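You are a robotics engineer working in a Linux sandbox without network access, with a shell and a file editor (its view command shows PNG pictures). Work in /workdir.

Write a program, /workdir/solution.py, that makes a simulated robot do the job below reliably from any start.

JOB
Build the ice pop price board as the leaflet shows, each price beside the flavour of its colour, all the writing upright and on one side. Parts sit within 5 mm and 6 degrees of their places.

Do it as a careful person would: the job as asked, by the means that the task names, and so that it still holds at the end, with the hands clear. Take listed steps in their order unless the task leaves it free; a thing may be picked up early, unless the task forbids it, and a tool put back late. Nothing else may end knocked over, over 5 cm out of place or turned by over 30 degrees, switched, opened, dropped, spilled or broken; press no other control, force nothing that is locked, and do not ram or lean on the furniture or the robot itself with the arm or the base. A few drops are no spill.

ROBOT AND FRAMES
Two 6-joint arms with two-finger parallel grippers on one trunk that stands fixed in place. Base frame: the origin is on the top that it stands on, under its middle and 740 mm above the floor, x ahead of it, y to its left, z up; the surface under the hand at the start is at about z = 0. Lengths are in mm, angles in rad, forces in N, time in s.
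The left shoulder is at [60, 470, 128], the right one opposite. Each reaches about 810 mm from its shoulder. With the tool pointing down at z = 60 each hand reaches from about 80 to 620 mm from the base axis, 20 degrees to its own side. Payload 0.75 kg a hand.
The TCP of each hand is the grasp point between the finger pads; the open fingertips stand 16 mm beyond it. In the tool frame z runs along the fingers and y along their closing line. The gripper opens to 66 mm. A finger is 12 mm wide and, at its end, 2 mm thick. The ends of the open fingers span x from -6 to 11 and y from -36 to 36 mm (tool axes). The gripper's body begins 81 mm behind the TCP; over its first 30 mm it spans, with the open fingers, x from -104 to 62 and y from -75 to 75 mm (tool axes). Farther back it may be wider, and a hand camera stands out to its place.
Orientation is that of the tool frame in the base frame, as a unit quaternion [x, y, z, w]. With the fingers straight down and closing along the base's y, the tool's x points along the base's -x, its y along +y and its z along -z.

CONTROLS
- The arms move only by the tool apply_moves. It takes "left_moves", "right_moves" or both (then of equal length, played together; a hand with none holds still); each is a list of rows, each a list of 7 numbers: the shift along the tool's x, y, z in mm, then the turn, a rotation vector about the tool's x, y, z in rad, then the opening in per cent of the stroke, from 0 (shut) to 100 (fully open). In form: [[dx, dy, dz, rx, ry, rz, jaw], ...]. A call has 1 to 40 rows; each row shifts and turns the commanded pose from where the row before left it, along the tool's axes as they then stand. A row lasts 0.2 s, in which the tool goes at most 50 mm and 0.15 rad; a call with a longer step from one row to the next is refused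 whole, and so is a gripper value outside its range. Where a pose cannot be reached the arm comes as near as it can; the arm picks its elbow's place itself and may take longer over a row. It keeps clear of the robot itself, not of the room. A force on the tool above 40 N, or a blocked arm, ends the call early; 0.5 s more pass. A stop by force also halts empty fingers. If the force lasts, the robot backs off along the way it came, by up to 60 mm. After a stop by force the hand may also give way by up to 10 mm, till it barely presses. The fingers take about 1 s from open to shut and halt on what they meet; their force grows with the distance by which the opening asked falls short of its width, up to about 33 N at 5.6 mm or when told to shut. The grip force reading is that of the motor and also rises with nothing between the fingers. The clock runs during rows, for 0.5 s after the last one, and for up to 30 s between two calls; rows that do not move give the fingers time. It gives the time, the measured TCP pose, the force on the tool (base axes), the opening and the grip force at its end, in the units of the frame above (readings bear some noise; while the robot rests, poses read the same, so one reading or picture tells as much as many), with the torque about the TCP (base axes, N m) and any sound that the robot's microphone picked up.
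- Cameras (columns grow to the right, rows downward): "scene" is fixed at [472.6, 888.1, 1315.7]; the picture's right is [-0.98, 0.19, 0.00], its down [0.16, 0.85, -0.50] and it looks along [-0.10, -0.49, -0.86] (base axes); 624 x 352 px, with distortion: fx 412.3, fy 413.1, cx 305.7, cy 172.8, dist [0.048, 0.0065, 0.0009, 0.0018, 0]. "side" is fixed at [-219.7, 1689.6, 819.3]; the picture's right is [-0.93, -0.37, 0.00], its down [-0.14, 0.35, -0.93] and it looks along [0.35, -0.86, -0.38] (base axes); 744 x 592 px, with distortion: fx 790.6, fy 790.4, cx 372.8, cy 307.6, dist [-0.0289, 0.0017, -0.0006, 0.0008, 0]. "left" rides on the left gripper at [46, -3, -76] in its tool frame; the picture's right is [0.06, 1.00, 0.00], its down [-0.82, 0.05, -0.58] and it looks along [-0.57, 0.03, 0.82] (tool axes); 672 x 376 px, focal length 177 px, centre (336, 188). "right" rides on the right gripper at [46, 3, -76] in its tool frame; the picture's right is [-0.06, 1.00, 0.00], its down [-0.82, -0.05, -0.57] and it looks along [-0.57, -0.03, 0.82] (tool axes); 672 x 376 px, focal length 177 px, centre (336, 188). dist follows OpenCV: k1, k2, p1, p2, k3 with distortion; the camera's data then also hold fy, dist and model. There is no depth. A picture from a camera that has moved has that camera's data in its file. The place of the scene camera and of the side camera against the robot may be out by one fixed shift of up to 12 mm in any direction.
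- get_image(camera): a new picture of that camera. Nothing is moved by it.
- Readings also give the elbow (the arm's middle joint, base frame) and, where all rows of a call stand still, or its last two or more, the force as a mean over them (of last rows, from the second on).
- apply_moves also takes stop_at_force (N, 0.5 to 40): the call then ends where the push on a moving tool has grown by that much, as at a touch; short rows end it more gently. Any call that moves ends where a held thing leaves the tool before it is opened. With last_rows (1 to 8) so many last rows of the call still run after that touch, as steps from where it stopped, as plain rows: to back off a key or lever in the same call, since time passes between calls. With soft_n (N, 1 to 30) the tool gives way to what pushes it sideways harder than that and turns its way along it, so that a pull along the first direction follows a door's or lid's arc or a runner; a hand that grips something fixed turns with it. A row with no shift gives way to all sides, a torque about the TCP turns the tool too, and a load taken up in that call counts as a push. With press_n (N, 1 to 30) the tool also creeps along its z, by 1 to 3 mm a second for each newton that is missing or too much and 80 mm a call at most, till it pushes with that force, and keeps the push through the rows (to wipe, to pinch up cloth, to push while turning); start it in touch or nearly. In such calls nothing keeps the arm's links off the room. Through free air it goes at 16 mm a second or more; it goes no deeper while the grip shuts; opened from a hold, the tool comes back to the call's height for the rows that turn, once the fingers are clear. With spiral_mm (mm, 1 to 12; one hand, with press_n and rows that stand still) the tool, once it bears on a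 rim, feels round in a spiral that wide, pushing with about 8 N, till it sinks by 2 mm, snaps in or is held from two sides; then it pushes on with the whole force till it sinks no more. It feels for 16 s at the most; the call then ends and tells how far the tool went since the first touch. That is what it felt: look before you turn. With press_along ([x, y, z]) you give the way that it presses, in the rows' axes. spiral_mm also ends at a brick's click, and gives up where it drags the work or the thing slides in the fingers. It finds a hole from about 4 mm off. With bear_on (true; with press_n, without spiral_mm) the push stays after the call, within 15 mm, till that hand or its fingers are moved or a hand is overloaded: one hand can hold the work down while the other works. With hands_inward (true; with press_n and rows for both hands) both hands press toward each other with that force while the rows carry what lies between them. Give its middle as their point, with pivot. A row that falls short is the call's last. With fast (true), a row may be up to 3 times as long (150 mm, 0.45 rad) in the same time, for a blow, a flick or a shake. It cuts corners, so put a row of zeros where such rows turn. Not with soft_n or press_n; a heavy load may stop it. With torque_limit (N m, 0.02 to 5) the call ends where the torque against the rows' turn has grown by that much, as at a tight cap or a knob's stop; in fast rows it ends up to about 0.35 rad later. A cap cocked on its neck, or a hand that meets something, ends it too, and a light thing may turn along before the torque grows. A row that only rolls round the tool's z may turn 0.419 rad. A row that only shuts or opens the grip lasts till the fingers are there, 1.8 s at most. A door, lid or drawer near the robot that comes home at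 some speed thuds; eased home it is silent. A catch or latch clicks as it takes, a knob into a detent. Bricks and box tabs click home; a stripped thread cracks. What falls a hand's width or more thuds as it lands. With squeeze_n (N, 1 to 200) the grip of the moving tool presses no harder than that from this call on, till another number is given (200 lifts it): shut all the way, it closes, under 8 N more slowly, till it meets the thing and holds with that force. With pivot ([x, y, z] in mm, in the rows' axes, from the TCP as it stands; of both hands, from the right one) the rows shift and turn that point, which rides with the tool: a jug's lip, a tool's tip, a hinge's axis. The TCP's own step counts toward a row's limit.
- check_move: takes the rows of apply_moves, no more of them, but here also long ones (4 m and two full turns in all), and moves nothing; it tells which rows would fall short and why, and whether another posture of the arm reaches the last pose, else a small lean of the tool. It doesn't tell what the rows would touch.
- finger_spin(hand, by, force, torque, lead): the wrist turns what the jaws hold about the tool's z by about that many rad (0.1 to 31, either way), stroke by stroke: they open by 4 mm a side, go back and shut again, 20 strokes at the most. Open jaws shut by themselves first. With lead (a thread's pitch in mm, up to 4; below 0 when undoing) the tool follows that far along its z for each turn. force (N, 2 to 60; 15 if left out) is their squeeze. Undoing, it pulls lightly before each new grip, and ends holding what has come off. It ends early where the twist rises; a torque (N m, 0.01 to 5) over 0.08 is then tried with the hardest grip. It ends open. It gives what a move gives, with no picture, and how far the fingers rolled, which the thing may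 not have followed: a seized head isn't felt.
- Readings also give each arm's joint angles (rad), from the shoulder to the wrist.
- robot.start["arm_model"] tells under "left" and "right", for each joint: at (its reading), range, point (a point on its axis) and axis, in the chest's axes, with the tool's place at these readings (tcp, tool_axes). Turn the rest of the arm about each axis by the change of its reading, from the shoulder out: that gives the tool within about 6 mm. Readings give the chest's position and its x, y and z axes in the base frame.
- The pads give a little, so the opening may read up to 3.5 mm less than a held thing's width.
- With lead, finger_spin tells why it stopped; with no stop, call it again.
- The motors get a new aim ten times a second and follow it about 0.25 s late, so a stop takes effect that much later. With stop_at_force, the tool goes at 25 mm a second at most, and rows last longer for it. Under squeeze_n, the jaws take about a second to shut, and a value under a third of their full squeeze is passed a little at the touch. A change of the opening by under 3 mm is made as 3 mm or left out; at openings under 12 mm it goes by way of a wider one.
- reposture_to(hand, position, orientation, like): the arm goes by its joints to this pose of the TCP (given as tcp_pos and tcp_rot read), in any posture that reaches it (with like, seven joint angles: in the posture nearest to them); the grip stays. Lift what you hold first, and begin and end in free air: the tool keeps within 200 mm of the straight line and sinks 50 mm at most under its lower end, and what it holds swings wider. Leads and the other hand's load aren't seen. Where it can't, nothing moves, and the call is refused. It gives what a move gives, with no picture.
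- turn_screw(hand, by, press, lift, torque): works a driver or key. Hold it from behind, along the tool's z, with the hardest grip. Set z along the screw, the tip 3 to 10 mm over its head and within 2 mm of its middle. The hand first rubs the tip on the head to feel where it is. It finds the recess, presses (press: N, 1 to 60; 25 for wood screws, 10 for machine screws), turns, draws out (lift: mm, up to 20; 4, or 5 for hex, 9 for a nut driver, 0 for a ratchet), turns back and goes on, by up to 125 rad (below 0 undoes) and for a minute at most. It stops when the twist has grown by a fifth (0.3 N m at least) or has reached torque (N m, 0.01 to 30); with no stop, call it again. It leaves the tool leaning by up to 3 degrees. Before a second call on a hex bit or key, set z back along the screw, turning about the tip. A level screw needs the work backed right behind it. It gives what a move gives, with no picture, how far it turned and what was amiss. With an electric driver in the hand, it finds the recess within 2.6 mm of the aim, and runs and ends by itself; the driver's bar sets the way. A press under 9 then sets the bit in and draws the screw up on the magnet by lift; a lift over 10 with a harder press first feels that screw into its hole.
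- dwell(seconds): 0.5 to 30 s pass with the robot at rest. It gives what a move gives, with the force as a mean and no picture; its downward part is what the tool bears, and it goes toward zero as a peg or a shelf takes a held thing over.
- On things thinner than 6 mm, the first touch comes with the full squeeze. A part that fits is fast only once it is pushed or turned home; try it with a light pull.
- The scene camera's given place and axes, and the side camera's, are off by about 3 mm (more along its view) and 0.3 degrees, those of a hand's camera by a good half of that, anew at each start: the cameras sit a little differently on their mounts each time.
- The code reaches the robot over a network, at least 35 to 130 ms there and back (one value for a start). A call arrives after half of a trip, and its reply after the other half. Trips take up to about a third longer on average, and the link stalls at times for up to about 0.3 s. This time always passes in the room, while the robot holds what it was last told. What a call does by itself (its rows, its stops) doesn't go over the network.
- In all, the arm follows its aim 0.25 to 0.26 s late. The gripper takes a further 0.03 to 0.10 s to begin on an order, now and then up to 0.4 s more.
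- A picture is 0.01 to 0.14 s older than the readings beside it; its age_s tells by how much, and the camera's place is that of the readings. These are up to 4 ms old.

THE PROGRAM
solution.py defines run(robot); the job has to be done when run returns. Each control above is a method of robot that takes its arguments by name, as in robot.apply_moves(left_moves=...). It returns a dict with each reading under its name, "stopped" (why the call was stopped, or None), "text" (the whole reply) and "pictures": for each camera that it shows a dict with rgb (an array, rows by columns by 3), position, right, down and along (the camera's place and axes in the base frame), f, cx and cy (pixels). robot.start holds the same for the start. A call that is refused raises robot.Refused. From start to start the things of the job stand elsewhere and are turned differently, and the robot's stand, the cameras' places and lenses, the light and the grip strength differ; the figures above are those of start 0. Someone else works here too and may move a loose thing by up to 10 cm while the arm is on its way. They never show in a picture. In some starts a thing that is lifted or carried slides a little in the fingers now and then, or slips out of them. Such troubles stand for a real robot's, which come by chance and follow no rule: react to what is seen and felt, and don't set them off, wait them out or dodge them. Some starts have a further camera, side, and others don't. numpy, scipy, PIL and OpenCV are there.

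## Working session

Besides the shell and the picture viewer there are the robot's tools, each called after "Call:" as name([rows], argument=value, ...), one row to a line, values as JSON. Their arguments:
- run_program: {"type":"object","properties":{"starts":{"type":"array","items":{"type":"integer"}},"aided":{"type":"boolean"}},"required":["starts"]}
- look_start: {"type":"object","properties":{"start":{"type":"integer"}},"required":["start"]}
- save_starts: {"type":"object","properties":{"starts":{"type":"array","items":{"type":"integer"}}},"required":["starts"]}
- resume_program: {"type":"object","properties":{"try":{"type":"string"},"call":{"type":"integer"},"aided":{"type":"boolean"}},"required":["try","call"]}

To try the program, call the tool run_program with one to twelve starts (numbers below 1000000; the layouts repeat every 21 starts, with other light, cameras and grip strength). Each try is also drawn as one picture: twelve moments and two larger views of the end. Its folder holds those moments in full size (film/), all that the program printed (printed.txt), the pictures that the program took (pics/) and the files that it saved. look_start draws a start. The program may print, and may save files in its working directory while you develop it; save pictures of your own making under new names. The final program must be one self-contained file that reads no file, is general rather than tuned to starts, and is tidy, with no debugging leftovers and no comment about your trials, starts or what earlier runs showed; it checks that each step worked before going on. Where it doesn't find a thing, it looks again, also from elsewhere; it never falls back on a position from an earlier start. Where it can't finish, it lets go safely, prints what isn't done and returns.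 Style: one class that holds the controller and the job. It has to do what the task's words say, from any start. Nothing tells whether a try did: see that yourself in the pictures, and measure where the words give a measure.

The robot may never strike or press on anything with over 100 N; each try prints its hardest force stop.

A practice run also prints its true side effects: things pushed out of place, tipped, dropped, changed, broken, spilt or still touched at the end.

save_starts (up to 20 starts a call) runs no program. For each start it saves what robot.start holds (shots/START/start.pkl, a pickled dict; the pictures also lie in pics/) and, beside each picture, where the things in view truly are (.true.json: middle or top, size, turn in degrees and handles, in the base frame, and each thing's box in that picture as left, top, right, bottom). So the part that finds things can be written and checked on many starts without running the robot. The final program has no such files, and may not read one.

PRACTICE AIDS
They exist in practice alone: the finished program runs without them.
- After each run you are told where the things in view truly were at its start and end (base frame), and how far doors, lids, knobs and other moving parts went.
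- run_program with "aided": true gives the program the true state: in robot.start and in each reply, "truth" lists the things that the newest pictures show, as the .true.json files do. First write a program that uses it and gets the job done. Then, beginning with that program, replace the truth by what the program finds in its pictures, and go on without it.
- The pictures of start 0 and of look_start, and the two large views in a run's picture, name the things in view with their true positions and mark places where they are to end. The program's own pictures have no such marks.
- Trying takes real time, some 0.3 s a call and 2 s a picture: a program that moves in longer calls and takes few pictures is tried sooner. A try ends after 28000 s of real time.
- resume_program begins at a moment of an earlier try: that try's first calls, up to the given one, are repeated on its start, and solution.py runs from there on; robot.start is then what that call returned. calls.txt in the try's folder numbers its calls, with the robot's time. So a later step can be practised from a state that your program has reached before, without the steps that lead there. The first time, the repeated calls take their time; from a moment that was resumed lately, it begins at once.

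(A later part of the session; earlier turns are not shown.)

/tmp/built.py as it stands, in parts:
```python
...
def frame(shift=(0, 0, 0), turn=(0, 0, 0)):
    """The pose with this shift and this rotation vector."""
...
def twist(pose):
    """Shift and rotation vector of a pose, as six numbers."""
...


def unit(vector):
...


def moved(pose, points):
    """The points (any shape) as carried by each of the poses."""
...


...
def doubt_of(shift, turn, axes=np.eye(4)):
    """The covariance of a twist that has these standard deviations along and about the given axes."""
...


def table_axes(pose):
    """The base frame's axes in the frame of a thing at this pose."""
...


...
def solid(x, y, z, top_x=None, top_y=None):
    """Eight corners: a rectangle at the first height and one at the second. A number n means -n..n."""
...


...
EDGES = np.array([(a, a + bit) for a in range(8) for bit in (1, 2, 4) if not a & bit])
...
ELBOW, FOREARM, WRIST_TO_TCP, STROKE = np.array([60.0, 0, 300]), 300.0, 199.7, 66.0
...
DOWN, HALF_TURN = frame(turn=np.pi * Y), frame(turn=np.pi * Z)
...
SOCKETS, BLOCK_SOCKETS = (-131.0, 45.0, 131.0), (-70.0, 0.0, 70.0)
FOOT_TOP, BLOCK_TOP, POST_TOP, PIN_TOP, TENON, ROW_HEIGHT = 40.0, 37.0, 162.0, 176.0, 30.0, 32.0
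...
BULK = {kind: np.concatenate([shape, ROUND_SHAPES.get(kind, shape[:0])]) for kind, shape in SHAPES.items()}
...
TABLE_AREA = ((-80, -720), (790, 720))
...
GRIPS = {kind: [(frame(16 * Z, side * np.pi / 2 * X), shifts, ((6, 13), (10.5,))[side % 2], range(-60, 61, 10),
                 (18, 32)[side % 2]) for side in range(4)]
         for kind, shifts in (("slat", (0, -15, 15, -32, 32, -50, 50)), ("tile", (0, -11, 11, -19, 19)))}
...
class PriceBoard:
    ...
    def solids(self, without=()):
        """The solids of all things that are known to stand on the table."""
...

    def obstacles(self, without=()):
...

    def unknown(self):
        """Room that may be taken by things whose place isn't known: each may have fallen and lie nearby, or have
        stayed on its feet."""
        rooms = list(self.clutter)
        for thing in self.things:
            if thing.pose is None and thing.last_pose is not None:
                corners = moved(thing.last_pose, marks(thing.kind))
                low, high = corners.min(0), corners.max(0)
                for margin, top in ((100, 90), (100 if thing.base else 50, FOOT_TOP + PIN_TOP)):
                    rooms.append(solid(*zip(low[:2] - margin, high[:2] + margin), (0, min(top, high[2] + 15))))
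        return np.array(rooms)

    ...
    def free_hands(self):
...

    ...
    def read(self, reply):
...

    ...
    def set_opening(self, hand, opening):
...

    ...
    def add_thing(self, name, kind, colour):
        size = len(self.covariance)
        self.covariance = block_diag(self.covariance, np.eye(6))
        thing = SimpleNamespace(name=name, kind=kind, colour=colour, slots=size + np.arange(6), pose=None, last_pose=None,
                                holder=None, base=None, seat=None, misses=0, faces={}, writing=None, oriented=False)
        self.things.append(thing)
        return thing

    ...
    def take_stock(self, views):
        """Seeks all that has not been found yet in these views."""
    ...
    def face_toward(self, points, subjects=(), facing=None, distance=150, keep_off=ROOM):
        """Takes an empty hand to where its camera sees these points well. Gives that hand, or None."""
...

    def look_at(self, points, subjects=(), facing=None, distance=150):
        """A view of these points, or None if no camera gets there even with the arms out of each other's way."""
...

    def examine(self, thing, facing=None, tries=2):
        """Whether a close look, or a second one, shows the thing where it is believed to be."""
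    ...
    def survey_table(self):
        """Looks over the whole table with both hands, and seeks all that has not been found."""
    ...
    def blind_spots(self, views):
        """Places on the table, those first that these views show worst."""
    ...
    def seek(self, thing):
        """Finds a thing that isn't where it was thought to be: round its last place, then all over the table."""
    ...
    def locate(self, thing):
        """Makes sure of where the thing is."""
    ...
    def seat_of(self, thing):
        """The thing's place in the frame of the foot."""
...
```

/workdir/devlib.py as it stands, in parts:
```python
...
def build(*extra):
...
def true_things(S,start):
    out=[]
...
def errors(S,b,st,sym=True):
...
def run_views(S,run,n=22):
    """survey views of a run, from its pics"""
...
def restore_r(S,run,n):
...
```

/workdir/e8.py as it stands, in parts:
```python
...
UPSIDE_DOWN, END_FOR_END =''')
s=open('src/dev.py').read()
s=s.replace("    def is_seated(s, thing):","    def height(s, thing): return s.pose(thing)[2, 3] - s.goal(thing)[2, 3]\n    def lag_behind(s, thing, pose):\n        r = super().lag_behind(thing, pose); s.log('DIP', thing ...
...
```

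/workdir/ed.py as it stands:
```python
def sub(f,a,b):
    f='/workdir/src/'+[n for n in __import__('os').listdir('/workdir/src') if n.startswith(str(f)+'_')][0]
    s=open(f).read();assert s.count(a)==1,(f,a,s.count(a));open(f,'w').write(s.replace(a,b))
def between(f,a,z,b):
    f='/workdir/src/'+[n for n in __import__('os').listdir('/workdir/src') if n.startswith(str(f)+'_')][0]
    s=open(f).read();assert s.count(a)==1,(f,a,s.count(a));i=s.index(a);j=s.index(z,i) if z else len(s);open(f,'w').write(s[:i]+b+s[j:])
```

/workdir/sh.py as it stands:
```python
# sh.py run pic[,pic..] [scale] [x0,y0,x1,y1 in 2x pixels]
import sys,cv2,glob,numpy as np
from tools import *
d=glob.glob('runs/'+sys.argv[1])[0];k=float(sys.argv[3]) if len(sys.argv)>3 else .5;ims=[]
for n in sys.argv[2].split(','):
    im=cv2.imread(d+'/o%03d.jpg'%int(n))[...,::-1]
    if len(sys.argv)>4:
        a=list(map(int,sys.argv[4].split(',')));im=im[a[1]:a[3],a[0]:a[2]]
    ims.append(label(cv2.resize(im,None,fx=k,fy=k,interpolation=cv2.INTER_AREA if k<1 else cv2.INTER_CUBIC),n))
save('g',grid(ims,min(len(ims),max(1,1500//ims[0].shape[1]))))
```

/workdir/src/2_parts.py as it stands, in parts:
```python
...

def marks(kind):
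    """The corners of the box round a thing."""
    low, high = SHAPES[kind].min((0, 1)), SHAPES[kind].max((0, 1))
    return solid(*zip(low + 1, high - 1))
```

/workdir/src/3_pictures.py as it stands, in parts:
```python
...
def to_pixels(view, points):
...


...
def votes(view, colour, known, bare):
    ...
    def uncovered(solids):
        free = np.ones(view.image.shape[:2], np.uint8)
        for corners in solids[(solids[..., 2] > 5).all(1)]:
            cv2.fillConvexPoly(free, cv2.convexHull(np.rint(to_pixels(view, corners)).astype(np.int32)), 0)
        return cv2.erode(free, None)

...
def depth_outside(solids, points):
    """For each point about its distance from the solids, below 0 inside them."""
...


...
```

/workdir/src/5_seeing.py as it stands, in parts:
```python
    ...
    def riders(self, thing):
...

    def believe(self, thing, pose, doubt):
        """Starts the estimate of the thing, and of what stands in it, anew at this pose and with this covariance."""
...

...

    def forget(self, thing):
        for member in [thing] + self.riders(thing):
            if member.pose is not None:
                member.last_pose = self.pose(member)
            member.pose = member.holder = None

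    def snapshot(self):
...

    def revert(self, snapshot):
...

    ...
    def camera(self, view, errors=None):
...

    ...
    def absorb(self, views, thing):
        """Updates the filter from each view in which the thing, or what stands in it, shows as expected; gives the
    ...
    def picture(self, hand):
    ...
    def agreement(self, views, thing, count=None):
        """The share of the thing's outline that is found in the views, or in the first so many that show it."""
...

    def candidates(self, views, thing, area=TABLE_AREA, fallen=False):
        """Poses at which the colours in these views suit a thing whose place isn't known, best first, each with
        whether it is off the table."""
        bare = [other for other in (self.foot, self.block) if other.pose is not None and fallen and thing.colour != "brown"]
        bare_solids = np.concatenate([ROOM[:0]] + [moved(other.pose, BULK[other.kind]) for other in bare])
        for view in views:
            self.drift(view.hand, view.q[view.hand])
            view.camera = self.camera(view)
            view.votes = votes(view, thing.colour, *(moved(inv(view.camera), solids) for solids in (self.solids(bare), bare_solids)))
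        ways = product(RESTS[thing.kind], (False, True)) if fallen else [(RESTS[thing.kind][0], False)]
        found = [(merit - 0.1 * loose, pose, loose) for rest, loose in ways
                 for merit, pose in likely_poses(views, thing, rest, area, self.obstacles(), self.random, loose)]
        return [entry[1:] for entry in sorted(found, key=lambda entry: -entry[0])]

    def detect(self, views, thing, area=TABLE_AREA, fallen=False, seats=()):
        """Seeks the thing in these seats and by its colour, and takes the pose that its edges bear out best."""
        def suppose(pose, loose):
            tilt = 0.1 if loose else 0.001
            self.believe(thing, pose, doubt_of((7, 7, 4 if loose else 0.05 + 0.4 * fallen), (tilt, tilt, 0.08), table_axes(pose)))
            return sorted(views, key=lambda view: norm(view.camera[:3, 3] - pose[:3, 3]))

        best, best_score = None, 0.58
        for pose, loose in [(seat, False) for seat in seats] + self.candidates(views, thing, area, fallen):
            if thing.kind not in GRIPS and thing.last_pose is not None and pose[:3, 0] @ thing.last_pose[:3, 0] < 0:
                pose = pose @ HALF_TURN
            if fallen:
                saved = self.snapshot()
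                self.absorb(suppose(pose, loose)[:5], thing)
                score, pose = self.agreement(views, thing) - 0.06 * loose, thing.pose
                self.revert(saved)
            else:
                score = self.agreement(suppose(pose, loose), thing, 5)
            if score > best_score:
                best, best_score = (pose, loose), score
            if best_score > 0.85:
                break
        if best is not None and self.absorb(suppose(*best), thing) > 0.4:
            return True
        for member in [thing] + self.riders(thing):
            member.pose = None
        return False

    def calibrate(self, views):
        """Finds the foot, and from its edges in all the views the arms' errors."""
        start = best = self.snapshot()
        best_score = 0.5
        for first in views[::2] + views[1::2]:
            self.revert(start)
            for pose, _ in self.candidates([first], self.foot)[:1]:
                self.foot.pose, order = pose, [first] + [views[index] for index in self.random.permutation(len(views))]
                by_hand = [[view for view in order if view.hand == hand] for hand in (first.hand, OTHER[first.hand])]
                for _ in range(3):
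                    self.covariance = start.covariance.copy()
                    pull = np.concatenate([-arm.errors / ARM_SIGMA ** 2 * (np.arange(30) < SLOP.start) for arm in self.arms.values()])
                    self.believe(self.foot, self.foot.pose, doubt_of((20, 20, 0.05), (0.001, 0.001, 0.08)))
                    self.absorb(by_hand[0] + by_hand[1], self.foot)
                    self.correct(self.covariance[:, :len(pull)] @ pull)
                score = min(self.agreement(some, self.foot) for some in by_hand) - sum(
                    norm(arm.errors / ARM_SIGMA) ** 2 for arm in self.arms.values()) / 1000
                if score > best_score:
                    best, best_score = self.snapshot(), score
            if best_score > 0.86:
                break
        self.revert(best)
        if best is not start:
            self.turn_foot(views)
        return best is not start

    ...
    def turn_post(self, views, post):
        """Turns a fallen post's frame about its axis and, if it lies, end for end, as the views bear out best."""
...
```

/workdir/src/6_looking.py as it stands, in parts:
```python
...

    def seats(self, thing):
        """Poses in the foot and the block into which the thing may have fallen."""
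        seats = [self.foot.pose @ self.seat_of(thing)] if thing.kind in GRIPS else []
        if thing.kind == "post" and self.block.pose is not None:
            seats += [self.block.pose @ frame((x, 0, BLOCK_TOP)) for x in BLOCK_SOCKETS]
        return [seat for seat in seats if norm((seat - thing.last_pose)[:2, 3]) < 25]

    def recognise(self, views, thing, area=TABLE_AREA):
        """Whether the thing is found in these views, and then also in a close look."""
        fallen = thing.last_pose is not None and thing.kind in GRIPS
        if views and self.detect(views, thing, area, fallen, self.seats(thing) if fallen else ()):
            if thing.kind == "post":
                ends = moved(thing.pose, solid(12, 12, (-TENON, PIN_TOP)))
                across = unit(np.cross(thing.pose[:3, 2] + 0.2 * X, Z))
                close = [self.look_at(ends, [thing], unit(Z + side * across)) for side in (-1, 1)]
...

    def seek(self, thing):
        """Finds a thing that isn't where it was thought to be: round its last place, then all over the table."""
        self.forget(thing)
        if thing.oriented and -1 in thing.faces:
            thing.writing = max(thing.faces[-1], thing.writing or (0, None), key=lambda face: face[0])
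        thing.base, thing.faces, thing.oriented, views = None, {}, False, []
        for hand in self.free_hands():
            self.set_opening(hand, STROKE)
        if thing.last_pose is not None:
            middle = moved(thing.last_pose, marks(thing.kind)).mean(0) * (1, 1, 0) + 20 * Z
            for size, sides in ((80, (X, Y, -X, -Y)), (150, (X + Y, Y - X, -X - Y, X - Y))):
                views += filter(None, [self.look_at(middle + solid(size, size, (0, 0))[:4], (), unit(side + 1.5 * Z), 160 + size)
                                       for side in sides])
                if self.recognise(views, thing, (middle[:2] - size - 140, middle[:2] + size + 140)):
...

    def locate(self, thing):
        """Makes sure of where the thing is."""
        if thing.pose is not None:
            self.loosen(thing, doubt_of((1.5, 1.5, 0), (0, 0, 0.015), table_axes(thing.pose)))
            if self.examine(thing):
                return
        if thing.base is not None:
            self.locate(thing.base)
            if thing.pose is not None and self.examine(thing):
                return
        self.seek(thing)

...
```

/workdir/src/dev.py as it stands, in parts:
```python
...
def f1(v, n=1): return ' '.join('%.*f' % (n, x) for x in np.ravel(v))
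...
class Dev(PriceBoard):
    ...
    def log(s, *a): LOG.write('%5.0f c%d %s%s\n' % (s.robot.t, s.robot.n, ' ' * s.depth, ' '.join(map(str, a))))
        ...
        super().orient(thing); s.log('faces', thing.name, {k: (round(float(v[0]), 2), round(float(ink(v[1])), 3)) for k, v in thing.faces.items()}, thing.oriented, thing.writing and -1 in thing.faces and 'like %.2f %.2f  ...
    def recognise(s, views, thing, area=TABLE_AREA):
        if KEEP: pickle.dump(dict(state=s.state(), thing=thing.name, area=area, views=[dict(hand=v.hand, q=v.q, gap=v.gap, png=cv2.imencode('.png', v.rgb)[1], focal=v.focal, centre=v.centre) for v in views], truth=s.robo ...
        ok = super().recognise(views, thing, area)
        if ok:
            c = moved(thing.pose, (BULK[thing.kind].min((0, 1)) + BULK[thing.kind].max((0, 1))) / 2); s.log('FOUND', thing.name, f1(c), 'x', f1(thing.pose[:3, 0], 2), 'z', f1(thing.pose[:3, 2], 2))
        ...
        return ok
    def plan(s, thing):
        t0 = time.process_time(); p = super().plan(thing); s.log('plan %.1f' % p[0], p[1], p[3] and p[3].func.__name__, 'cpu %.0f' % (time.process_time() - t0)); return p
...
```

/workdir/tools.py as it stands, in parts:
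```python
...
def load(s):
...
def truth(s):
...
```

Call:
run_program(starts=[40,35], aided=true)

```text
start 40: the program ran to its end; ended at 371 s after 216 calls; force stops 0; side effects: none; picture: runs/019_start40/film.png
truly, at the start (base frame, mm): price board foot middle [268.0, -63.0, 20.0], turned 56.0 degrees; grooved post middle [475.0, 77.0, 110.0], turned -90.0 degrees; grooved post middle [475.0, 7.0, 110.0], turned -90.0 degrees; grooved post middle [474.0, -63.0, 110.0], turned -90.0 degrees; coconut slat middle [338.0, 249.0, 16.0], turned -97.0 degrees; white price tile middle [219.0, -291.0, 16.0], turned -81.0 degrees; strawberry slat middle [496.0, 348.0, 16.0], turned -95.0 degrees; pink price tile middle [39.0, -308.0, 16.0], turned -161.0 degrees; mango slat middle [155.0, 252.0, 16.0], turned 131.0 degrees; yellow price tile middle [288.0, -334.0, 16.0], turned 103.0 degrees; chocolate slat middle [413.0, 282.0, 16.0], turned 98.0 degrees; brown price tile middle [450.0, -299.0, 16.0], turned -120.0 degrees; lime slat middle [252.0, 257.0, 16.0], turned -95.0 degrees; green price tile middle [442.0, -420.0, 16.0], turned -148.0 degrees; headboard middle [557.0, -68.0, 39.0], turned 85.0 degrees; post block middle [475.0, 7.0, 19.0], turned -90.0 degrees
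truly, at the end (base frame, mm): price board foot middle [268.0, -63.0, 20.0], turned 56.0 degrees; grooved post middle [475.0, 77.0, 110.0], turned -90.0 degrees; grooved post middle [475.0, 7.0, 110.0], turned -90.0 degrees; grooved post middle [474.0, -63.0, 110.0], turned -90.0 degrees; coconut slat middle [338.0, 249.0, 16.0], turned -97.0 degrees; white price tile middle [219.0, -291.0, 16.0], turned -81.0 degrees; strawberry slat middle [496.0, 348.0, 16.0], turned -95.0 degrees; pink price tile middle [39.0, -308.0, 16.0], turned -161.0 degrees; mango slat middle [155.0, 252.0, 16.0], turned 131.0 degrees; yellow price tile middle [288.0, -334.0, 16.0], turned 103.0 degrees; chocolate slat middle [413.0, 282.0, 16.0], turned 98.0 degrees; brown price tile middle [450.0, -299.0, 16.0], turned -120.0 degrees; lime slat middle [252.0, 257.0, 16.0], turned -95.0 degrees; green price tile middle [442.0, -420.0, 16.0], turned -148.0 degrees; headboard middle [557.0, -68.0, 39.0], turned 85.0 degrees

start 35: the program ran to its end; ended at 373 s after 212 calls; force stops 0; side effects: none; picture: runs/019_start35/film.png
truly, at the start (base frame, mm): price board foot middle [301.0, -64.0, 20.0], turned 100.0 degrees; grooved post middle [490.0, -13.0, 110.0], turned -101.0 degrees; grooved post middle [477.0, -82.0, 110.0], turned -101.0 degrees; grooved post middle [465.0, -151.0, 110.0], turned -101.0 degrees; coconut slat middle [141.0, 269.0, 16.0], turned -61.0 degrees; white price tile middle [130.0, -193.0, 16.0], turned -117.0 degrees; strawberry slat middle [432.0, 172.0, 16.0], turned 90.0 degrees; pink price tile middle [179.0, -374.0, 16.0], turned -61.0 degrees; mango slat middle [238.0, 237.0, 16.0], turned -90.0 degrees; yellow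 price tile middle [270.0, -516.0, 16.0], turned 174.0 degrees; chocolate slat middle [433.0, 382.0, 16.0], turned -41.0 degrees; brown price tile middle [281.0, -325.0, 16.0], turned 44.0 degrees; lime slat middle [95.0, 44.0, 16.0], turned 105.0 degrees; green price tile middle [290.0, -423.0, 16.0], turned -1.0 degrees; headboard middle [552.0, -319.0, 39.0], turned -15.0 degrees; post block middle [477.0, -82.0, 19.0], turned -101.0 degrees
truly, at the end (base frame, mm): price board foot middle [301.0, -64.0, 20.0], turned 100.0 degrees; grooved post middle [490.0, -13.0, 110.0], turned -101.0 degrees; grooved post middle [477.0, -82.0, 110.0], turned -101.0 degrees; grooved post middle [465.0, -151.0, 110.0], turned -101.0 degrees; coconut slat middle [141.0, 269.0, 16.0], turned -61.0 degrees; white price tile middle [130.0, -193.0, 16.0], turned -117.0 degrees; strawberry slat middle [432.0, 172.0, 16.0], turned 90.0 degrees; pink price tile middle [179.0, -374.0, 16.0], turned -61.0 degrees; mango slat middle [238.0, 237.0, 16.0], turned -90.0 degrees; yellow price tile middle [270.0, -516.0, 16.0], turned 174.0 degrees; chocolate slat middle [433.0, 382.0, 16.0], turned -41.0 degrees; brown price tile middle [281.0, -325.0, 16.0], turned 44.0 degrees; lime slat middle [95.0, 44.0, 16.0], turned 105.0 degrees; green price tile middle [290.0, -423.0, 16.0], turned -1.0 degrees; headboard middle [552.0, -319.0, 39.0], turned -15.0 degrees
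```

```bash
cd /workdir && cat > xe.py <<'EOF'
import pickle,glob,sys,numpy as np
np.set_printoptions(precision=1,suppress=True,linewidth=200)
O=sum((pickle.load(open(f,'rb')) for f in glob.glob('runs/%s_*/exp.pkl'%sys.argv[1])),[]);A=np.array([o[1:] for o in O],float)
for m in sorted(set(A[:,0])):
    a=A[A[:,0]==m];l=np.linalg.norm(a[:,3:5],axis=1);e=np.linalg.norm(a[:,6:8],axis=1)
    print(m,len(a),'calls %.1f t %.1f'%(a[:,1].mean(),a[:,2].mean()),'before rms %.2f'%np.sqrt((l**2).mean()),'after rms %.2f'%np.sqrt((e**2).mean()),np.sort(e), 'z',a[:,8].std())
EOF
python xe.py 019
```

```text
0.0 24 calls 4.0 t 4.4 before rms 0.70 after rms 0.81 [0.  0.1 0.3 0.3 0.4 0.4 0.4 0.4 0.5 0.5 0.6 0.6 0.6 0.8 0.8 0.9 0.9 0.9 1.  1.  1.2 1.2 1.4 1.6] z 1.1486408978793166
1.0 24 calls 3.6 t 4.5 before rms 0.66 after rms 0.74 [0.2 0.3 0.3 0.4 0.4 0.5 0.6 0.6 0.6 0.6 0.6 0.7 0.7 0.7 0.7 0.8 0.8 0.8 0.8 0.9 0.9 1.1 1.3 1.3] z 0.8449138729049686
2.0 24 calls 3.7 t 4.6 before rms 0.81 after rms 0.81 [0.1 0.2 0.2 0.2 0.3 0.4 0.4 0.4 0.5 0.5 0.6 0.6 0.6 0.6 0.7 0.8 0.9 0.9 1.  1.  1.2 1.3 1.5 1.8] z 1.0232443297639766
```

```bash
cd /workdir && grep -n "FOUND\|RECOG\|SEEK\|TROUBLE" runs/015_start40/log.txt | cut -c1-150 | head -30; ls runs/015_start40/r*.pkl
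```

```text
70:  173 c86  SEEK white tile
76:  196 c94   RECOGNISE  white tile 
85:  239 c106   RECOGNISE  white tile 
106:  352 c158   RECOGNISE  white tile
109:  384 c160    FOUND white tile 216.1 -291.0 15.9 x 0.15 -0.99 -0.00 z -0.00 -0.00 1.00
329:  800 c355   TROUBLE the brown slat has slipped out of the right hand
334:  803 c357   SEEK brown slat
341:  823 c367    RECOGNISE  brown slat 
344:  836 c369     FOUND brown slat 169.2 -6.3 15.7 x -0.46 -0.89 -0.00 z 0.00 -0.00 1.00
674: 1456 c668   SEEK white slat
683: 1472 c677    RECOGNISE  white slat 
692: 1503 c689    RECOGNISE  white slat 
714: 1608 c741    RECOGNISE  white slat
716: 1639 c743     FOUND white slat 581.9 238.6 9.5 x 0.06 1.00 -0.00 z -1.00 0.06 0.00
744: 1644 c744  TROUBLE the white slat can't be put in its place
runs/015_start40/r044.pkl
runs/015_start40/r050.pkl
runs/015_start40/r074.pkl
runs/015_start40/r131.pkl
runs/015_start40/r222.pkl
runs/015_start40/r228.pkl
runs/015_start40/r252.pkl
```

```bash
cd /workdir && sed -n '62,110p;640,720p' runs/015_start40/log.txt | grep -v " mv " | cut -c1-170
```

```text
  160 c80 LOCATE white slat
  166 c82  pic 38 left ok 7 bad wt:0.37/31/2
  166 c82 faces white slat {-1: (0.76, 0.166), 1: (0.62, 0.01)} True None
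  166 c82 LOCATE white tile
  170 c84  pic 39 left ok 3 bad wt:0.41/47/4
  173 c86  pic 40 left ok 2 bad p3:0.50/10/2 wt:0.26/43/3
  173 c86  SEEK white tile
  178 c88   pic 41 left ok 6 bad foot:0.53/28/9
  186 c90   pic 42 left ok 6 bad
  190 c92   pic 43 left ok 6 bad
  196 c94   pic 44 left ok 5 bad
  196 c94   RECOGNISE  white tile 
  212 c96    pic 45 left ok 4 bad wt:0.26/32/1
  215 c98    pic 46 left ok 2 bad wt:0.24/38/0
  218 c100   pic 47 left ok 7 bad
  223 c102   pic 48 left ok 6 bad
  229 c104   pic 49 left ok 9 bad
  239 c106   pic 50 left ok 5 bad
  239 c106   RECOGNISE  white tile 
  261 c108    pic 51 left ok 4 bad wt:0.36/36/1
  264 c110    pic 52 left ok 3 bad wt:0.41/35/0
  264 c110   SURVEY_TABLE
  352 c158   RECOGNISE  white tile
  384 c160    pic 75 right ok 5 bad
  384 c160    FOUND white tile 216.1 -291.0 15.9 x 0.15 -0.99 -0.00 z -0.00 -0.00 1.00
  384 c160 faces white tile {-1: (0.45, 0.221)} True None
 1401 c639  INSERT white slat
 1411 c643   pic 206 left ok 6 bad p1:0.22/26/1 HELD 1.00/13 d 0.1 -0.1 0.9 | -0.1 -0.6 -0.0
 1411 c644   pic 207 right ok 2 bad HELD 0.91/39 d 0.1 0.2 -0.9 | 0.1 0.1 0.4
 1411 c644   grip 1.8 -0.2 -3.3 | 0.0 0.2 0.4 gap 16.9 to goal -2.8 -0.3 0.0 | 0.4 -0.7 0.3 h 76.1
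 1414 c646   pic 208 left ok 6 bad p1:0.22/26/1 HELD 1.00/18 d -1.6 -0.1 2.1 | -0.1 2.2 -0.0
 1414 c647   pic 209 right ok 3 bad HELD 0.85/39 d 0.5 -0.1 -0.3 | 0.1 0.0 0.1
 1414 c647   grip 1.8 -0.1 -1.3 | 0.0 -2.0 0.4 gap 16.9 to goal -3.1 1.4 0.0 | -0.2 2.0 0.1 h 57.6
 1418 c650   pic 210 left ok 6 bad p1:0.30/21/1 HELD 1.00/18 d 3.6 -0.2 -0.8 | -0.1 -5.7 0.0
 1418 c651   pic 211 right ok 3 bad HELD 0.98/39 d 0.3 0.1 -0.6 | 0.1 -0.1 -0.2
 1418 c651   grip 2.3 -0.1 -2.7 | 0.1 3.8 0.3 gap 16.9 to goal 4.0 -0.8 0.0 | 0.2 -6.4 -0.4 h 26.2
 1421 c652   LET_GO white slat  
 1429 c656  pic 212 right ok 7 bad foot:0.44/17/3 ws:0.00/20/1
 1433 c658  pic 213 right ok 6 bad ws:0.14/46/1
 1433 c658  WITHDRAW
 1433 c658  LOCATE white slat
 1436 c660   pic 214 right ok 7 bad ws:0.17/56/1
 1439 c662   pic 215 right ok 9 bad
 1439 c662   LOCATE foot
 1444 c664    pic 216 right ok 4 bad p2:0.11/9/0
 1448 c666   pic 217 right ok 5 bad p2:0.38/21/2 ws:0.33/32/1
 1456 c668   pic 218 right ok 6 bad bs:0.52/27/2 ws:0.15/51/1
 1456 c668   SEEK white slat
 1462 c671    pic 219 right ok 5 bad p2:0.52/35/0 ps:0.01/38/0
 1464 c673    pic 220 right ok 3 bad ps:0.00/14/0
 1468 c675    pic 221 right ok 2 bad p2:0.00/31/0 ps:0.00/22/0
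 1472 c677    pic 222 right ok 4 bad bs:0.00/14/0 ps:0.00/12/0
 1472 c677    RECOGNISE  white slat 
 1480 c679     pic 223 right ok 5 bad bs:0.23/24/0 ws:0.30/52/1
 1485 c681     pic 224 right ok 4 bad p2:0.27/24/0 ys:0.50/18/1 ws:0.49/60/2
 1491 c683    pic 225 left ok 7 bad bs:0.00/14/0 ps:0.54/30/4 bt:0.00/13/0
 1495 c685    pic 226 left ok 5 bad bs:0.00/8/0 bt:0.14/13/0
 1498 c687    pic 227 right ok 9 bad bs:0.25/11/0 ps:0.32/18/1
 1503 c689    pic 228 right ok 7 bad
 1503 c689    RECOGNISE  white slat 
 1517 c691     pic 229 right ok 2 bad ws:0.06/55/1
 1520 c693     pic 230 right ok 2 bad ws:0.01/58/0
 1520 c693    SURVEY_TABLE
 1608 c741    RECOGNISE  white slat
 1639 c743     pic 253 left ok 1 bad
 1639 c743     FOUND white slat 581.9 238.6 9.5 x 0.06 1.00 -0.00 z -1.00 0.06 0.00
 1639 c743  SEAT white slat 478.0 -110.2 -158.7 | -87.7 -23.7 23.7
 1644 c744  faces white slat {} False False
 1644 c744  plan inf None None cpu 0
 1644 c744  WITHDRAW
```

```bash
cd /workdir && python sh.py 015_start40 39,40,51,253 0.55
```

```text
(no output)
```

View /workdir/v/g.png

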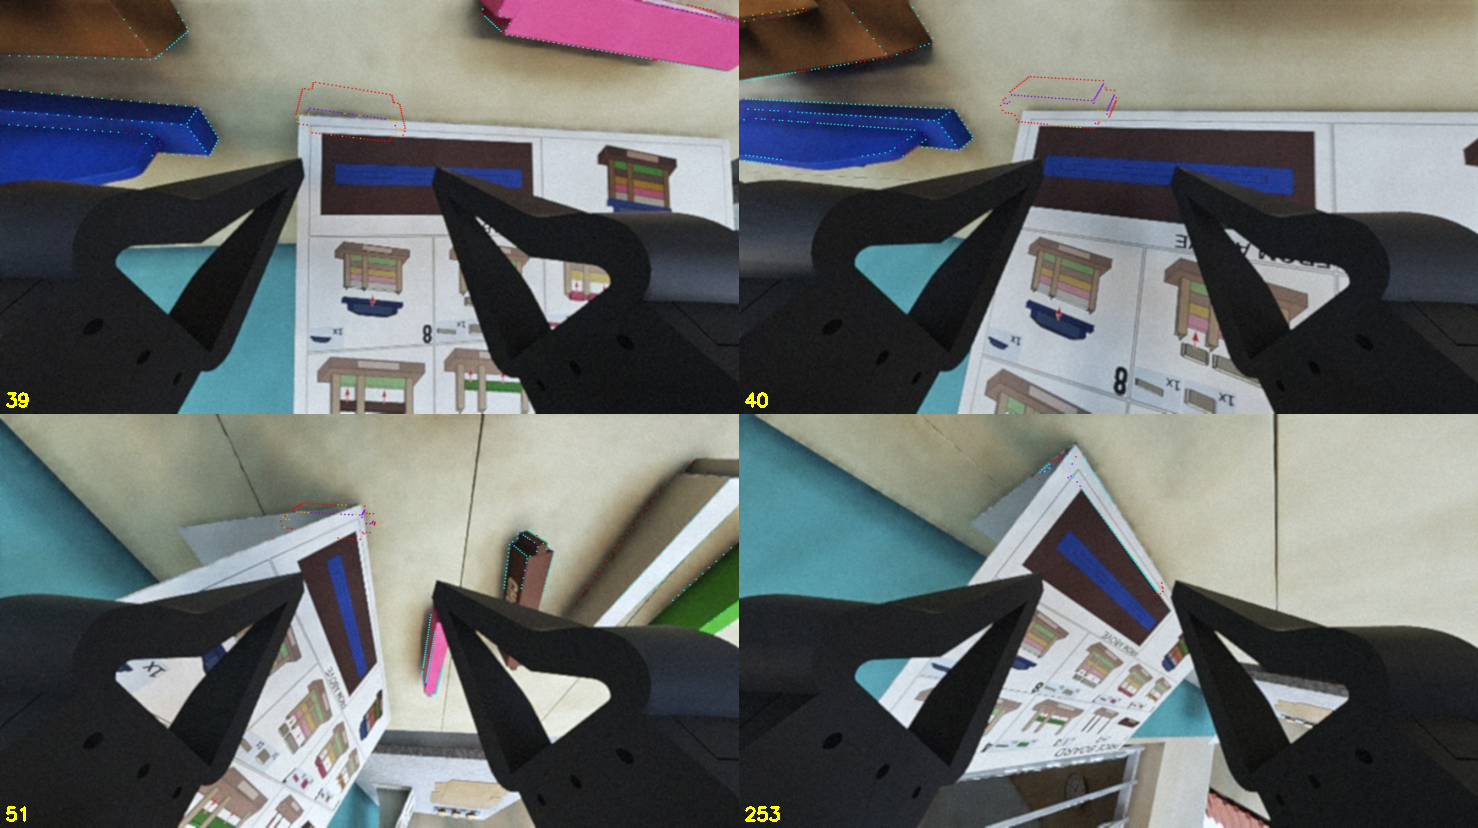

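```bash
cd /workdir && export OMP_NUM_THREADS=1 OPENBLAS_NUM_THREADS=1; cat > lf.py <<'EOF'
import sys
from devlib import *
S=build()
for d in sorted(sum((glob.glob('runs/%s_start*'%r) for r in sys.argv[1:]),[])):
    fs=sorted(glob.glob(d+'/s[0-9]*.pkl'))
    if not fs: continue
    st=pickle.load(open(fs[0],'rb'))['state'];P=st['things'][2]['pose'];n=int(d.split('start')[1])
    try:T=[P for k,c,P in true_things(S,n) if k=='leaflet']
    except Exception as e: T=[]
    print(d[5:],None if P is None else (S.twist(P)[[0,1,2,5]]*(1,1,1,57.3)).round(),[(S.twist(x)[[0,1,2,5]]*(1,1,1,57.3)).round() for x in T],[t['name'] for t in st['things'] if t['pose'] is None])
EOF
python lf.py 012 013 015 017; python -c "
from tools import *
for t in truth(19): print(t['name'],t.get('centre'),t.get('size'),t.get('yaw'))" | tail -12
```

```text
012_start13 [595. 366.   0. -95.] [] []
012_start2 [694. 372.   0. -96.] [] []
013_start23 [693. 372.   0. -96.] [] []
013_start24 [680. 175.   0. -84.] [] []
013_start25 [702. 365.   0. -88.] [] []
013_start27 [697. 317.   0. -88.] [] []
013_start28 [686. 398.   0. -79.] [] ['pink tile']
013_start29 [684. 354.   0. -99.] [] []
015_start30 [598. 477.   0. -89.] [] []
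015_start33 [618. 352.   0. -99.] [array([ 622.,  349.,    0., -100.])] []
015_start34 [595. 366.   0. -95.] [] []
015_start35 [685. 261.   0. -86.] [] []
015_start36 [665. 331.   0. -89.] [] []
015_start37 [693. 111.   0. -88.] [] []
015_start40 [669. 362.   0. -93.] [] []
015_start43 [ 692.  401.    0. -100.] [] []
017_start31 [667. 210.   0. -90.] [] []
017_start32 [647. 322.   0. -89.] [] []
017_start35 [685. 262.   0. -86.] [] ['pink tile']
017_start36 [665. 331.   0. -89.] [] []
017_start38 [614. 231.   0. -90.] [] ['pink tile']
017_start40 [669. 363.   0. -93.] [] []
coconut slat [338.0, 250.0, 16.0] [164.0, 18.0, 32.0] -97.0
white price tile [219.0, -291.0, 16.0] [74.0, 18.0, 32.0] -81.0
strawberry slat [496.0, 348.0, 16.0] [164.0, 18.0, 32.0] -95.0
pink price tile [39.0, -308.0, 16.0] [74.0, 18.0, 32.0] -161.0
mango slat [155.0, 252.0, 16.0] [164.0, 18.0, 32.0] 131.0
yellow price tile [288.0, -334.0, 16.0] [74.0, 18.0, 32.0] 103.0
chocolate slat [413.0, 282.0, 16.0] [164.0, 18.0, 32.0] 98.0
brown price tile [450.0, -298.0, 16.0] [74.0, 18.0, 32.0] -120.0
lime slat [252.0, 258.0, 16.0] [164.0, 18.0, 32.0] -95.0
green price tile [442.0, -420.0, 16.0] [74.0, 18.0, 32.0] -148.0
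headboard [557.0, -68.0, 39.0] [300.0, 30.0, 78.0] 85.0
post block [475.0, 7.0, 19.0] [200.0, 70.0, 37.0] -90.0
```

```bash
cd /workdir && cp -r src src_017 && python - <<'EOF'
from ed import *
sub(3,'''        for corners in solids[(solids[..., 2] > 5).all(1)]:
            cv2.fillConvexPoly(free, cv2.convexHull(np.rint(to_pixels(view, corners)).astype(np.int32)), 0)
''','''        for corners in solids[(solids[..., 2] > 12).any(1)]:
            points = np.linspace(corners[EDGES[:, 0]], corners[EDGES[:, 1]], 40)
            cv2.fillConvexPoly(free, cv2.convexHull(np.rint(to_pixels(view, points[points[..., 2] > 12])).astype(np.int32)), 0)
''')
between(5,'    def detect(self','    def calibrate(','''    def suppose(self, views, thing, pose, loose):
        """Takes the thing to be about at this pose, and gives the views with the nearest first."""
        tilt = 0.1 if loose else 0.001
        height = 4 if loose else 0.45 if has_fallen(thing) else 0.05
        self.believe(thing, pose, doubt_of((7, 7, height), (tilt, tilt, 0.08), table_axes(pose)))
        return sorted(views, key=lambda view: norm(self.camera(view)[:3, 3] - pose[:3, 3]))

    def guesses(self, views, thing, area=TABLE_AREA):
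        """Where the thing may be, the likeliest first: how well its edges bear it out, the pose, and whether that is off
        the table."""
        found, saved, taken = [], self.snapshot(), self.obstacles()[1:]
        for pose, loose in [(seat, False) for seat in self.seats(thing)] + self.candidates(views, thing, area):
            if thing.kind not in GRIPS and thing.last_pose is not None and pose[:3, 0] @ thing.last_pose[:3, 0] < 0:
                pose = pose @ HALF_TURN
            nearest = self.suppose(views, thing, pose, loose)
            if has_fallen(thing):
                self.absorb(nearest[:5], thing)
            score = self.agreement(nearest, thing, 8 if has_fallen(thing) else 5) - 0.06 * loose
            if depth_outside(taken, moved(thing.pose, marks(thing.kind).mean(0, keepdims=True)))[0] > 0:
                found.append((score, thing.pose, loose))
            self.revert(saved)
            if found and found[-1][0] > 0.85:
                break
        return sorted(found, key=lambda guess: -guess[0])

    def detect(self, views, thing, area=TABLE_AREA):
        """Whether the views bear out the likeliest pose of the thing, which is then believed."""
        for score, pose, loose in self.guesses(views, thing, area)[:1]:
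            if score > 0.58 and self.absorb(self.suppose(views, thing, pose, loose), thing) > 0.4:
                return True
        self.dismiss(thing)
        return False

''')
between(5,'    def candidates(self','        bare = [','''    def seats(self, thing):
        """Poses in the foot and the block into which the thing may have fallen."""
        if not has_fallen(thing):
            return []
        seats = [self.foot.pose @ self.seat_of(thing)]
        if thing.kind == "post" and self.block.pose is not None:
            seats += [self.block.pose @ frame((x, 0, BLOCK_TOP)) for x in BLOCK_SOCKETS]
        return [seat for seat in seats if norm((seat - thing.last_pose)[:2, 3]) < 25]

    def candidates(self, views, thing, area=TABLE_AREA):
        """Poses at which the colours in these views suit a thing whose place isn't known, best first, each with
        whether it is off the table."""
        fallen = has_fallen(thing)
''')
sub(5,'''    def forget(self, thing):
        for member in [thing] + self.riders(thing):
            if member.pose is not None:
                member.last_pose = self.pose(member)
            member.pose = member.holder = None
''','''    def dismiss(self, thing):
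        for member in [thing] + self.riders(thing):
            member.pose = member.holder = None

    def forget(self, thing):
        """Gives up the thing's place, but keeps in mind where that was."""
        for member in [thing] + self.riders(thing):
            if member.pose is not None:
                member.last_pose = self.pose(member)
        self.dismiss(thing)
''')
sub(2,'''def marks(kind):''','''def has_fallen(thing):
    """Whether a thing that is sought may lie in any way."""
    return thing.last_pose is not None and thing.kind in GRIPS


def marks(kind):''')
between(6,'    def seats(self','    def seek(self','''    def look_round(self, thing):
        """Close pictures from both sides of a thing that is only supposed to be there."""
        points = moved(thing.pose, marks(thing.kind))
        length = thing.pose[:3, 2 if thing.kind == "post" else 0]
        across, views = unit(np.cross(length + 0.2 * X * abs(length[2]), Z)), []
        for side in (-1, 1):
            hand = self.face_toward(points, [thing], unit(Z + side * across), max(160, 0.7 * norm(np.ptp(points, axis=0))))
            views += [self.picture(hand)] if hand else []
        return views

    def recognise(self, views, thing, searched, area=TABLE_AREA):
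        """Whether the thing is found in these views, to which close ones are added of its likeliest place that isn't
        among the searched ones yet."""
        for score, pose, loose in self.guesses(views, thing, area) if views else ():
            middle = moved(pose, marks(thing.kind)).mean(0)
            if score > 0.3 and sum(norm(middle - spot) < 40 for spot in searched) < 1 + (score > 0.58):
                break
        else:
            return False
        searched.append(middle)
        self.suppose(views, thing, pose, loose)
        close = self.look_round(thing)
        self.dismiss(thing)
        views[:0] = close
        if self.detect(views, thing, (middle[:2] - 110, middle[:2] + 110)):
            if thing.kind == "post":
                self.turn_post(views[:6], thing)
            if self.examine(thing):
                return True
        self.dismiss(thing)
        return False

''')
between(6,'        thing.base, thing.faces, thing.oriented, views = None','    def locate(self','''        thing.base, thing.faces, thing.oriented, views, searched = None, {}, False, [], []
        for hand in self.free_hands():
            self.set_opening(hand, STROKE)
        if thing.last_pose is not None:
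            middle = moved(thing.last_pose, marks(thing.kind)).mean(0) * (1, 1, 0) + 20 * Z
            for size, sides in ((80, (X, Y, -X, -Y)), (150, (X + Y, Y - X, -X - Y, X - Y))):
                views += filter(None, [self.look_at(middle + solid(size, size, (0, 0))[:4], (), unit(side + 1.5 * Z), 160 + size)
                                       for side in sides])
                if self.recognise(views, thing, searched, (middle[:2] - size - 140, middle[:2] + size + 140)):
                    return
            self.survey_table()
        views += self.survey
        blind = np.full((1, 3), np.inf)
        for _ in range(6):
            if self.recognise(views, thing, searched):
                return
            for _ in range(2):
                spots = self.blind_spots(views)
                spot = spots[(norm(spots[:, None] - blind, axis=2).min(1) > 100).argmax()]
                blind = np.vstack([blind, spot])
                views += filter(None, [self.look_at(spot + solid(40, 40, (0, 0))[:4], distance=240)])
        raise RuntimeError(f"the {thing.name} is nowhere to be seen")

''')
s=open('src/dev.py').read()
s=s.replace("def recognise(s, views, thing, area=TABLE_AREA):","def recognise(s, views, thing, searched, area=TABLE_AREA):").replace("super().recognise(views, thing, area)","super().recognise(views, thing, searched, area)")
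s=s.replace("    def plan(s, thing):","""    def guesses(s, views, thing, area=TABLE_AREA):
        g = super().guesses(views, thing, area); s.log('guess', thing.name, *['%.2f%s(%s)' % (c, '~' * l, f1(moved(P, marks(thing.kind)).mean(0), 0)) for c, P, l in g[:3]]); return g
    def plan(s, thing):""")
open('src/dev.py','w').write(s)
EOF
grep -n "fallen" src/5_seeing.py; cat b3.py | head -30
```

```text
145:        """Poses in the foot and the block into which the thing may have fallen."""
146:        if not has_fallen(thing):
156:        fallen = has_fallen(thing)
157:        bare = [other for other in (self.foot, self.block) if other.pose is not None and fallen and thing.colour != "brown"]
163:        ways = product(RESTS[thing.kind], (False, True)) if fallen else [(RESTS[thing.kind][0], False)]
171:        height = 4 if loose else 0.45 if has_fallen(thing) else 0.05
183:            if has_fallen(thing):
185:            score = self.agreement(nearest, thing, 8 if has_fallen(thing) else 5) - 0.06 * loose
240:        """Turns a fallen post's frame about its axis and, if it lies, end for end, as the views bear out best."""
from devlib import *
import time,sys
S=build()
L=[(int(f.split('start')[1].split('/')[0]),f) for f in sorted(glob.glob('runs/005_*/log.pkl'))]+[(s,'009_start%d'%s) for s in(0,1,5,14)]
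for k,(st,f) in enumerate(L):
    if sys.argv[1:] and not(sys.argv[1]=='ab'[k%2] or str(st) in sys.argv[1:]):continue
    b,views=survey_views(S,f) if f.endswith('pkl') else run_views(S,f);t0=time.time();b.take_stock(views)
    F=[P for k,c,P in true_things(S,st) if k=='foot'][0];A=F@S.inv(b.foot.pose);e=S.twist(S.inv(F)@b.foot.pose)
    ag=[round(float(b.agreement([v for v in views if v.hand==h],b.foot)),2) for h in S.HANDS]
    for t in b.things:
        if t.pose is not None:t.pose=A@t.pose
    E=errors(S,b,st)
    print(st,'%.0fs'%(time.time()-t0),e[[0,1]].round(1),ag,[int(S.norm(a.errors/S.ARM_SIGMA)**2) for a in b.arms.values()],'missing',[k for k,v in E.items() if v is None],'off',{k:v[[0,1,5]].round(1).tolist() for k,v in E.items() if v is not None and(abs(v[:3]).max()>8 or abs(v[3:]).max()>3)},flush=True)
```

```bash
cd /workdir && export OMP_NUM_THREADS=1 OPENBLAS_NUM_THREADS=1; python - <<'EOF'
from ed import *
between(6,'    def look_round(self','    def recognise(self','''    def look_round(self, thing):
        """Close pictures from both sides of where the thing is guessed to be."""
        points = moved(thing.guess, marks(thing.kind))
        length = thing.guess[:3, 2 if thing.kind == "post" else 0]
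        across, views = unit(np.cross(length + 0.2 * X * abs(length[2]), Z)), []
        for side in (-1, 1):
            hand = self.face_toward(points, (), unit(Z + side * across), max(160, 0.7 * norm(np.ptp(points, axis=0))))
            views += [self.picture(hand)] if hand else []
        return views

''')
between(6,'        for score, pose, loose in self.guesses(views, thing, area) if views','        if self.detect(views, thing, (middle','''        for score, thing.guess, _ in self.guesses(views, thing, area) if views else ():
            middle = moved(thing.guess, marks(thing.kind)).mean(0)
            if score > 0.3 and sum(norm(middle - spot) < 40 for spot in searched) < 1 + (score > 0.58):
                break
        else:
            return False
        searched.append(middle)
        views[:0] = self.look_round(thing)
''')
sub(6,'thing.base, thing.faces, thing.oriented, views, searched = None, {}, False, [], []','thing.base, thing.guess, thing.faces, thing.oriented, views, searched = None, None, {}, False, [], []')
sub(5,'''last_pose=None,
                                holder=None,''','''last_pose=None,
                                guess=None, holder=None,''')
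sub(4,'''            if thing.pose is None and thing.last_pose is not None:
                corners''','''            if thing.pose is None and thing.guess is not None:
                rooms += list(moved(thing.guess, BULK[thing.kind]))
            if thing.pose is None and thing.last_pose is not None:
                corners''')
EOF
cat > r1.py <<'EOF'
import sys,time
from devlib import *
S=build()
for arg in sys.argv[1:]:
    run,n=arg.split(':');b,views,t,area=restore_r(S,run,int(n));t0=time.time()
    g=b.guesses(views,t,area)
    print(arg,t.name,len(views),'views',*['%.2f%s%s z%.1f'%(c,'~'*l,S.moved(P,S.marks(t.kind)).mean(0).round(),P[2,2]) for c,P,l in g[:3]],'cpu %.0f'%(time.time()-t0),flush=True)
EOF
cat > b7.py <<'EOF'
from devlib import *
import time,sys
S=build()
L=[d[5:] for d in sorted(glob.glob('runs/01[357]_start*')) if glob.glob(d+'/s[0-9]*.pkl')]
for k,f in enumerate(L):
    st=int(f.split('start')[1])
    if sys.argv[1:] and not(sys.argv[1]=='ab'[k%2] or str(st) in sys.argv[1:]):continue
    b,views=run_views(S,f);t0=time.time();b.take_stock(views)
    F=[P for k,c,P in true_things(S,st) if k=='foot'][0];A=F@S.inv(b.foot.pose);e=S.twist(S.inv(F)@b.foot.pose)
    for t in b.things:
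        if t.pose is not None:t.pose=A@t.pose
    E=errors(S,b,st)
    print(f,'%.0fs'%(time.time()-t0),e[[0,1]].round(1),'missing',[k for k,v in E.items() if v is None],'off',{k:v[[0,1,5]].round(1).tolist() for k,v in E.items() if v is not None and(abs(v[:3]).max()>8 or abs(v[3:]).max()>3)},flush=True)
EOF
(timeout 560 python b7.py a > /tmp/a.txt 2>&1 & timeout 560 python b7.py b > /tmp/b.txt 2>&1; wait); cat /tmp/a.txt /tmp/b.txt
```

```text
013_start23 21s [0.6 0.1] missing [] off {}
013_start25 20s [-0.4 -0.2] missing [] off {}
013_start28 21s [-4.5 -1.8] missing [] off {}
015_start30 21s [ 1.5 -3.5] missing [] off {}
015_start34 22s [0.5 1.5] missing [] off {}
015_start36 21s [-1.2  3.3] missing [] off {}
015_start40 22s [-0.7  1.4] missing [] off {}
017_start31 22s [ 0.1 -2.1] missing [] off {}
017_start35 22s [-0.7 -3.2] missing [] off {}
017_start38 21s [2.1 1.9] missing [] off {}
013_start24 21s [-0.4  3.8] missing [] off {}
013_start27 20s [4.4 4.9] missing [] off {}
013_start29 21s [-1.3  1. ] missing [] off {}
015_start33 26s [0.4 4.7] missing [] off {}
015_start35 22s [-1.1 -3. ] missing [] off {}
015_start37 21s [0.5 6.2] missing [] off {}
015_start43 22s [-3.5  2.2] missing [] off {}
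017_start32 25s [ 0.2 -2.3] missing ['post block', 'post 1', 'post 2', 'post 3'] off {}
017_start36 21s [-1.   3.5] missing [] off {}
017_start40 22s [-0.6  1.8] missing [] off {}
```

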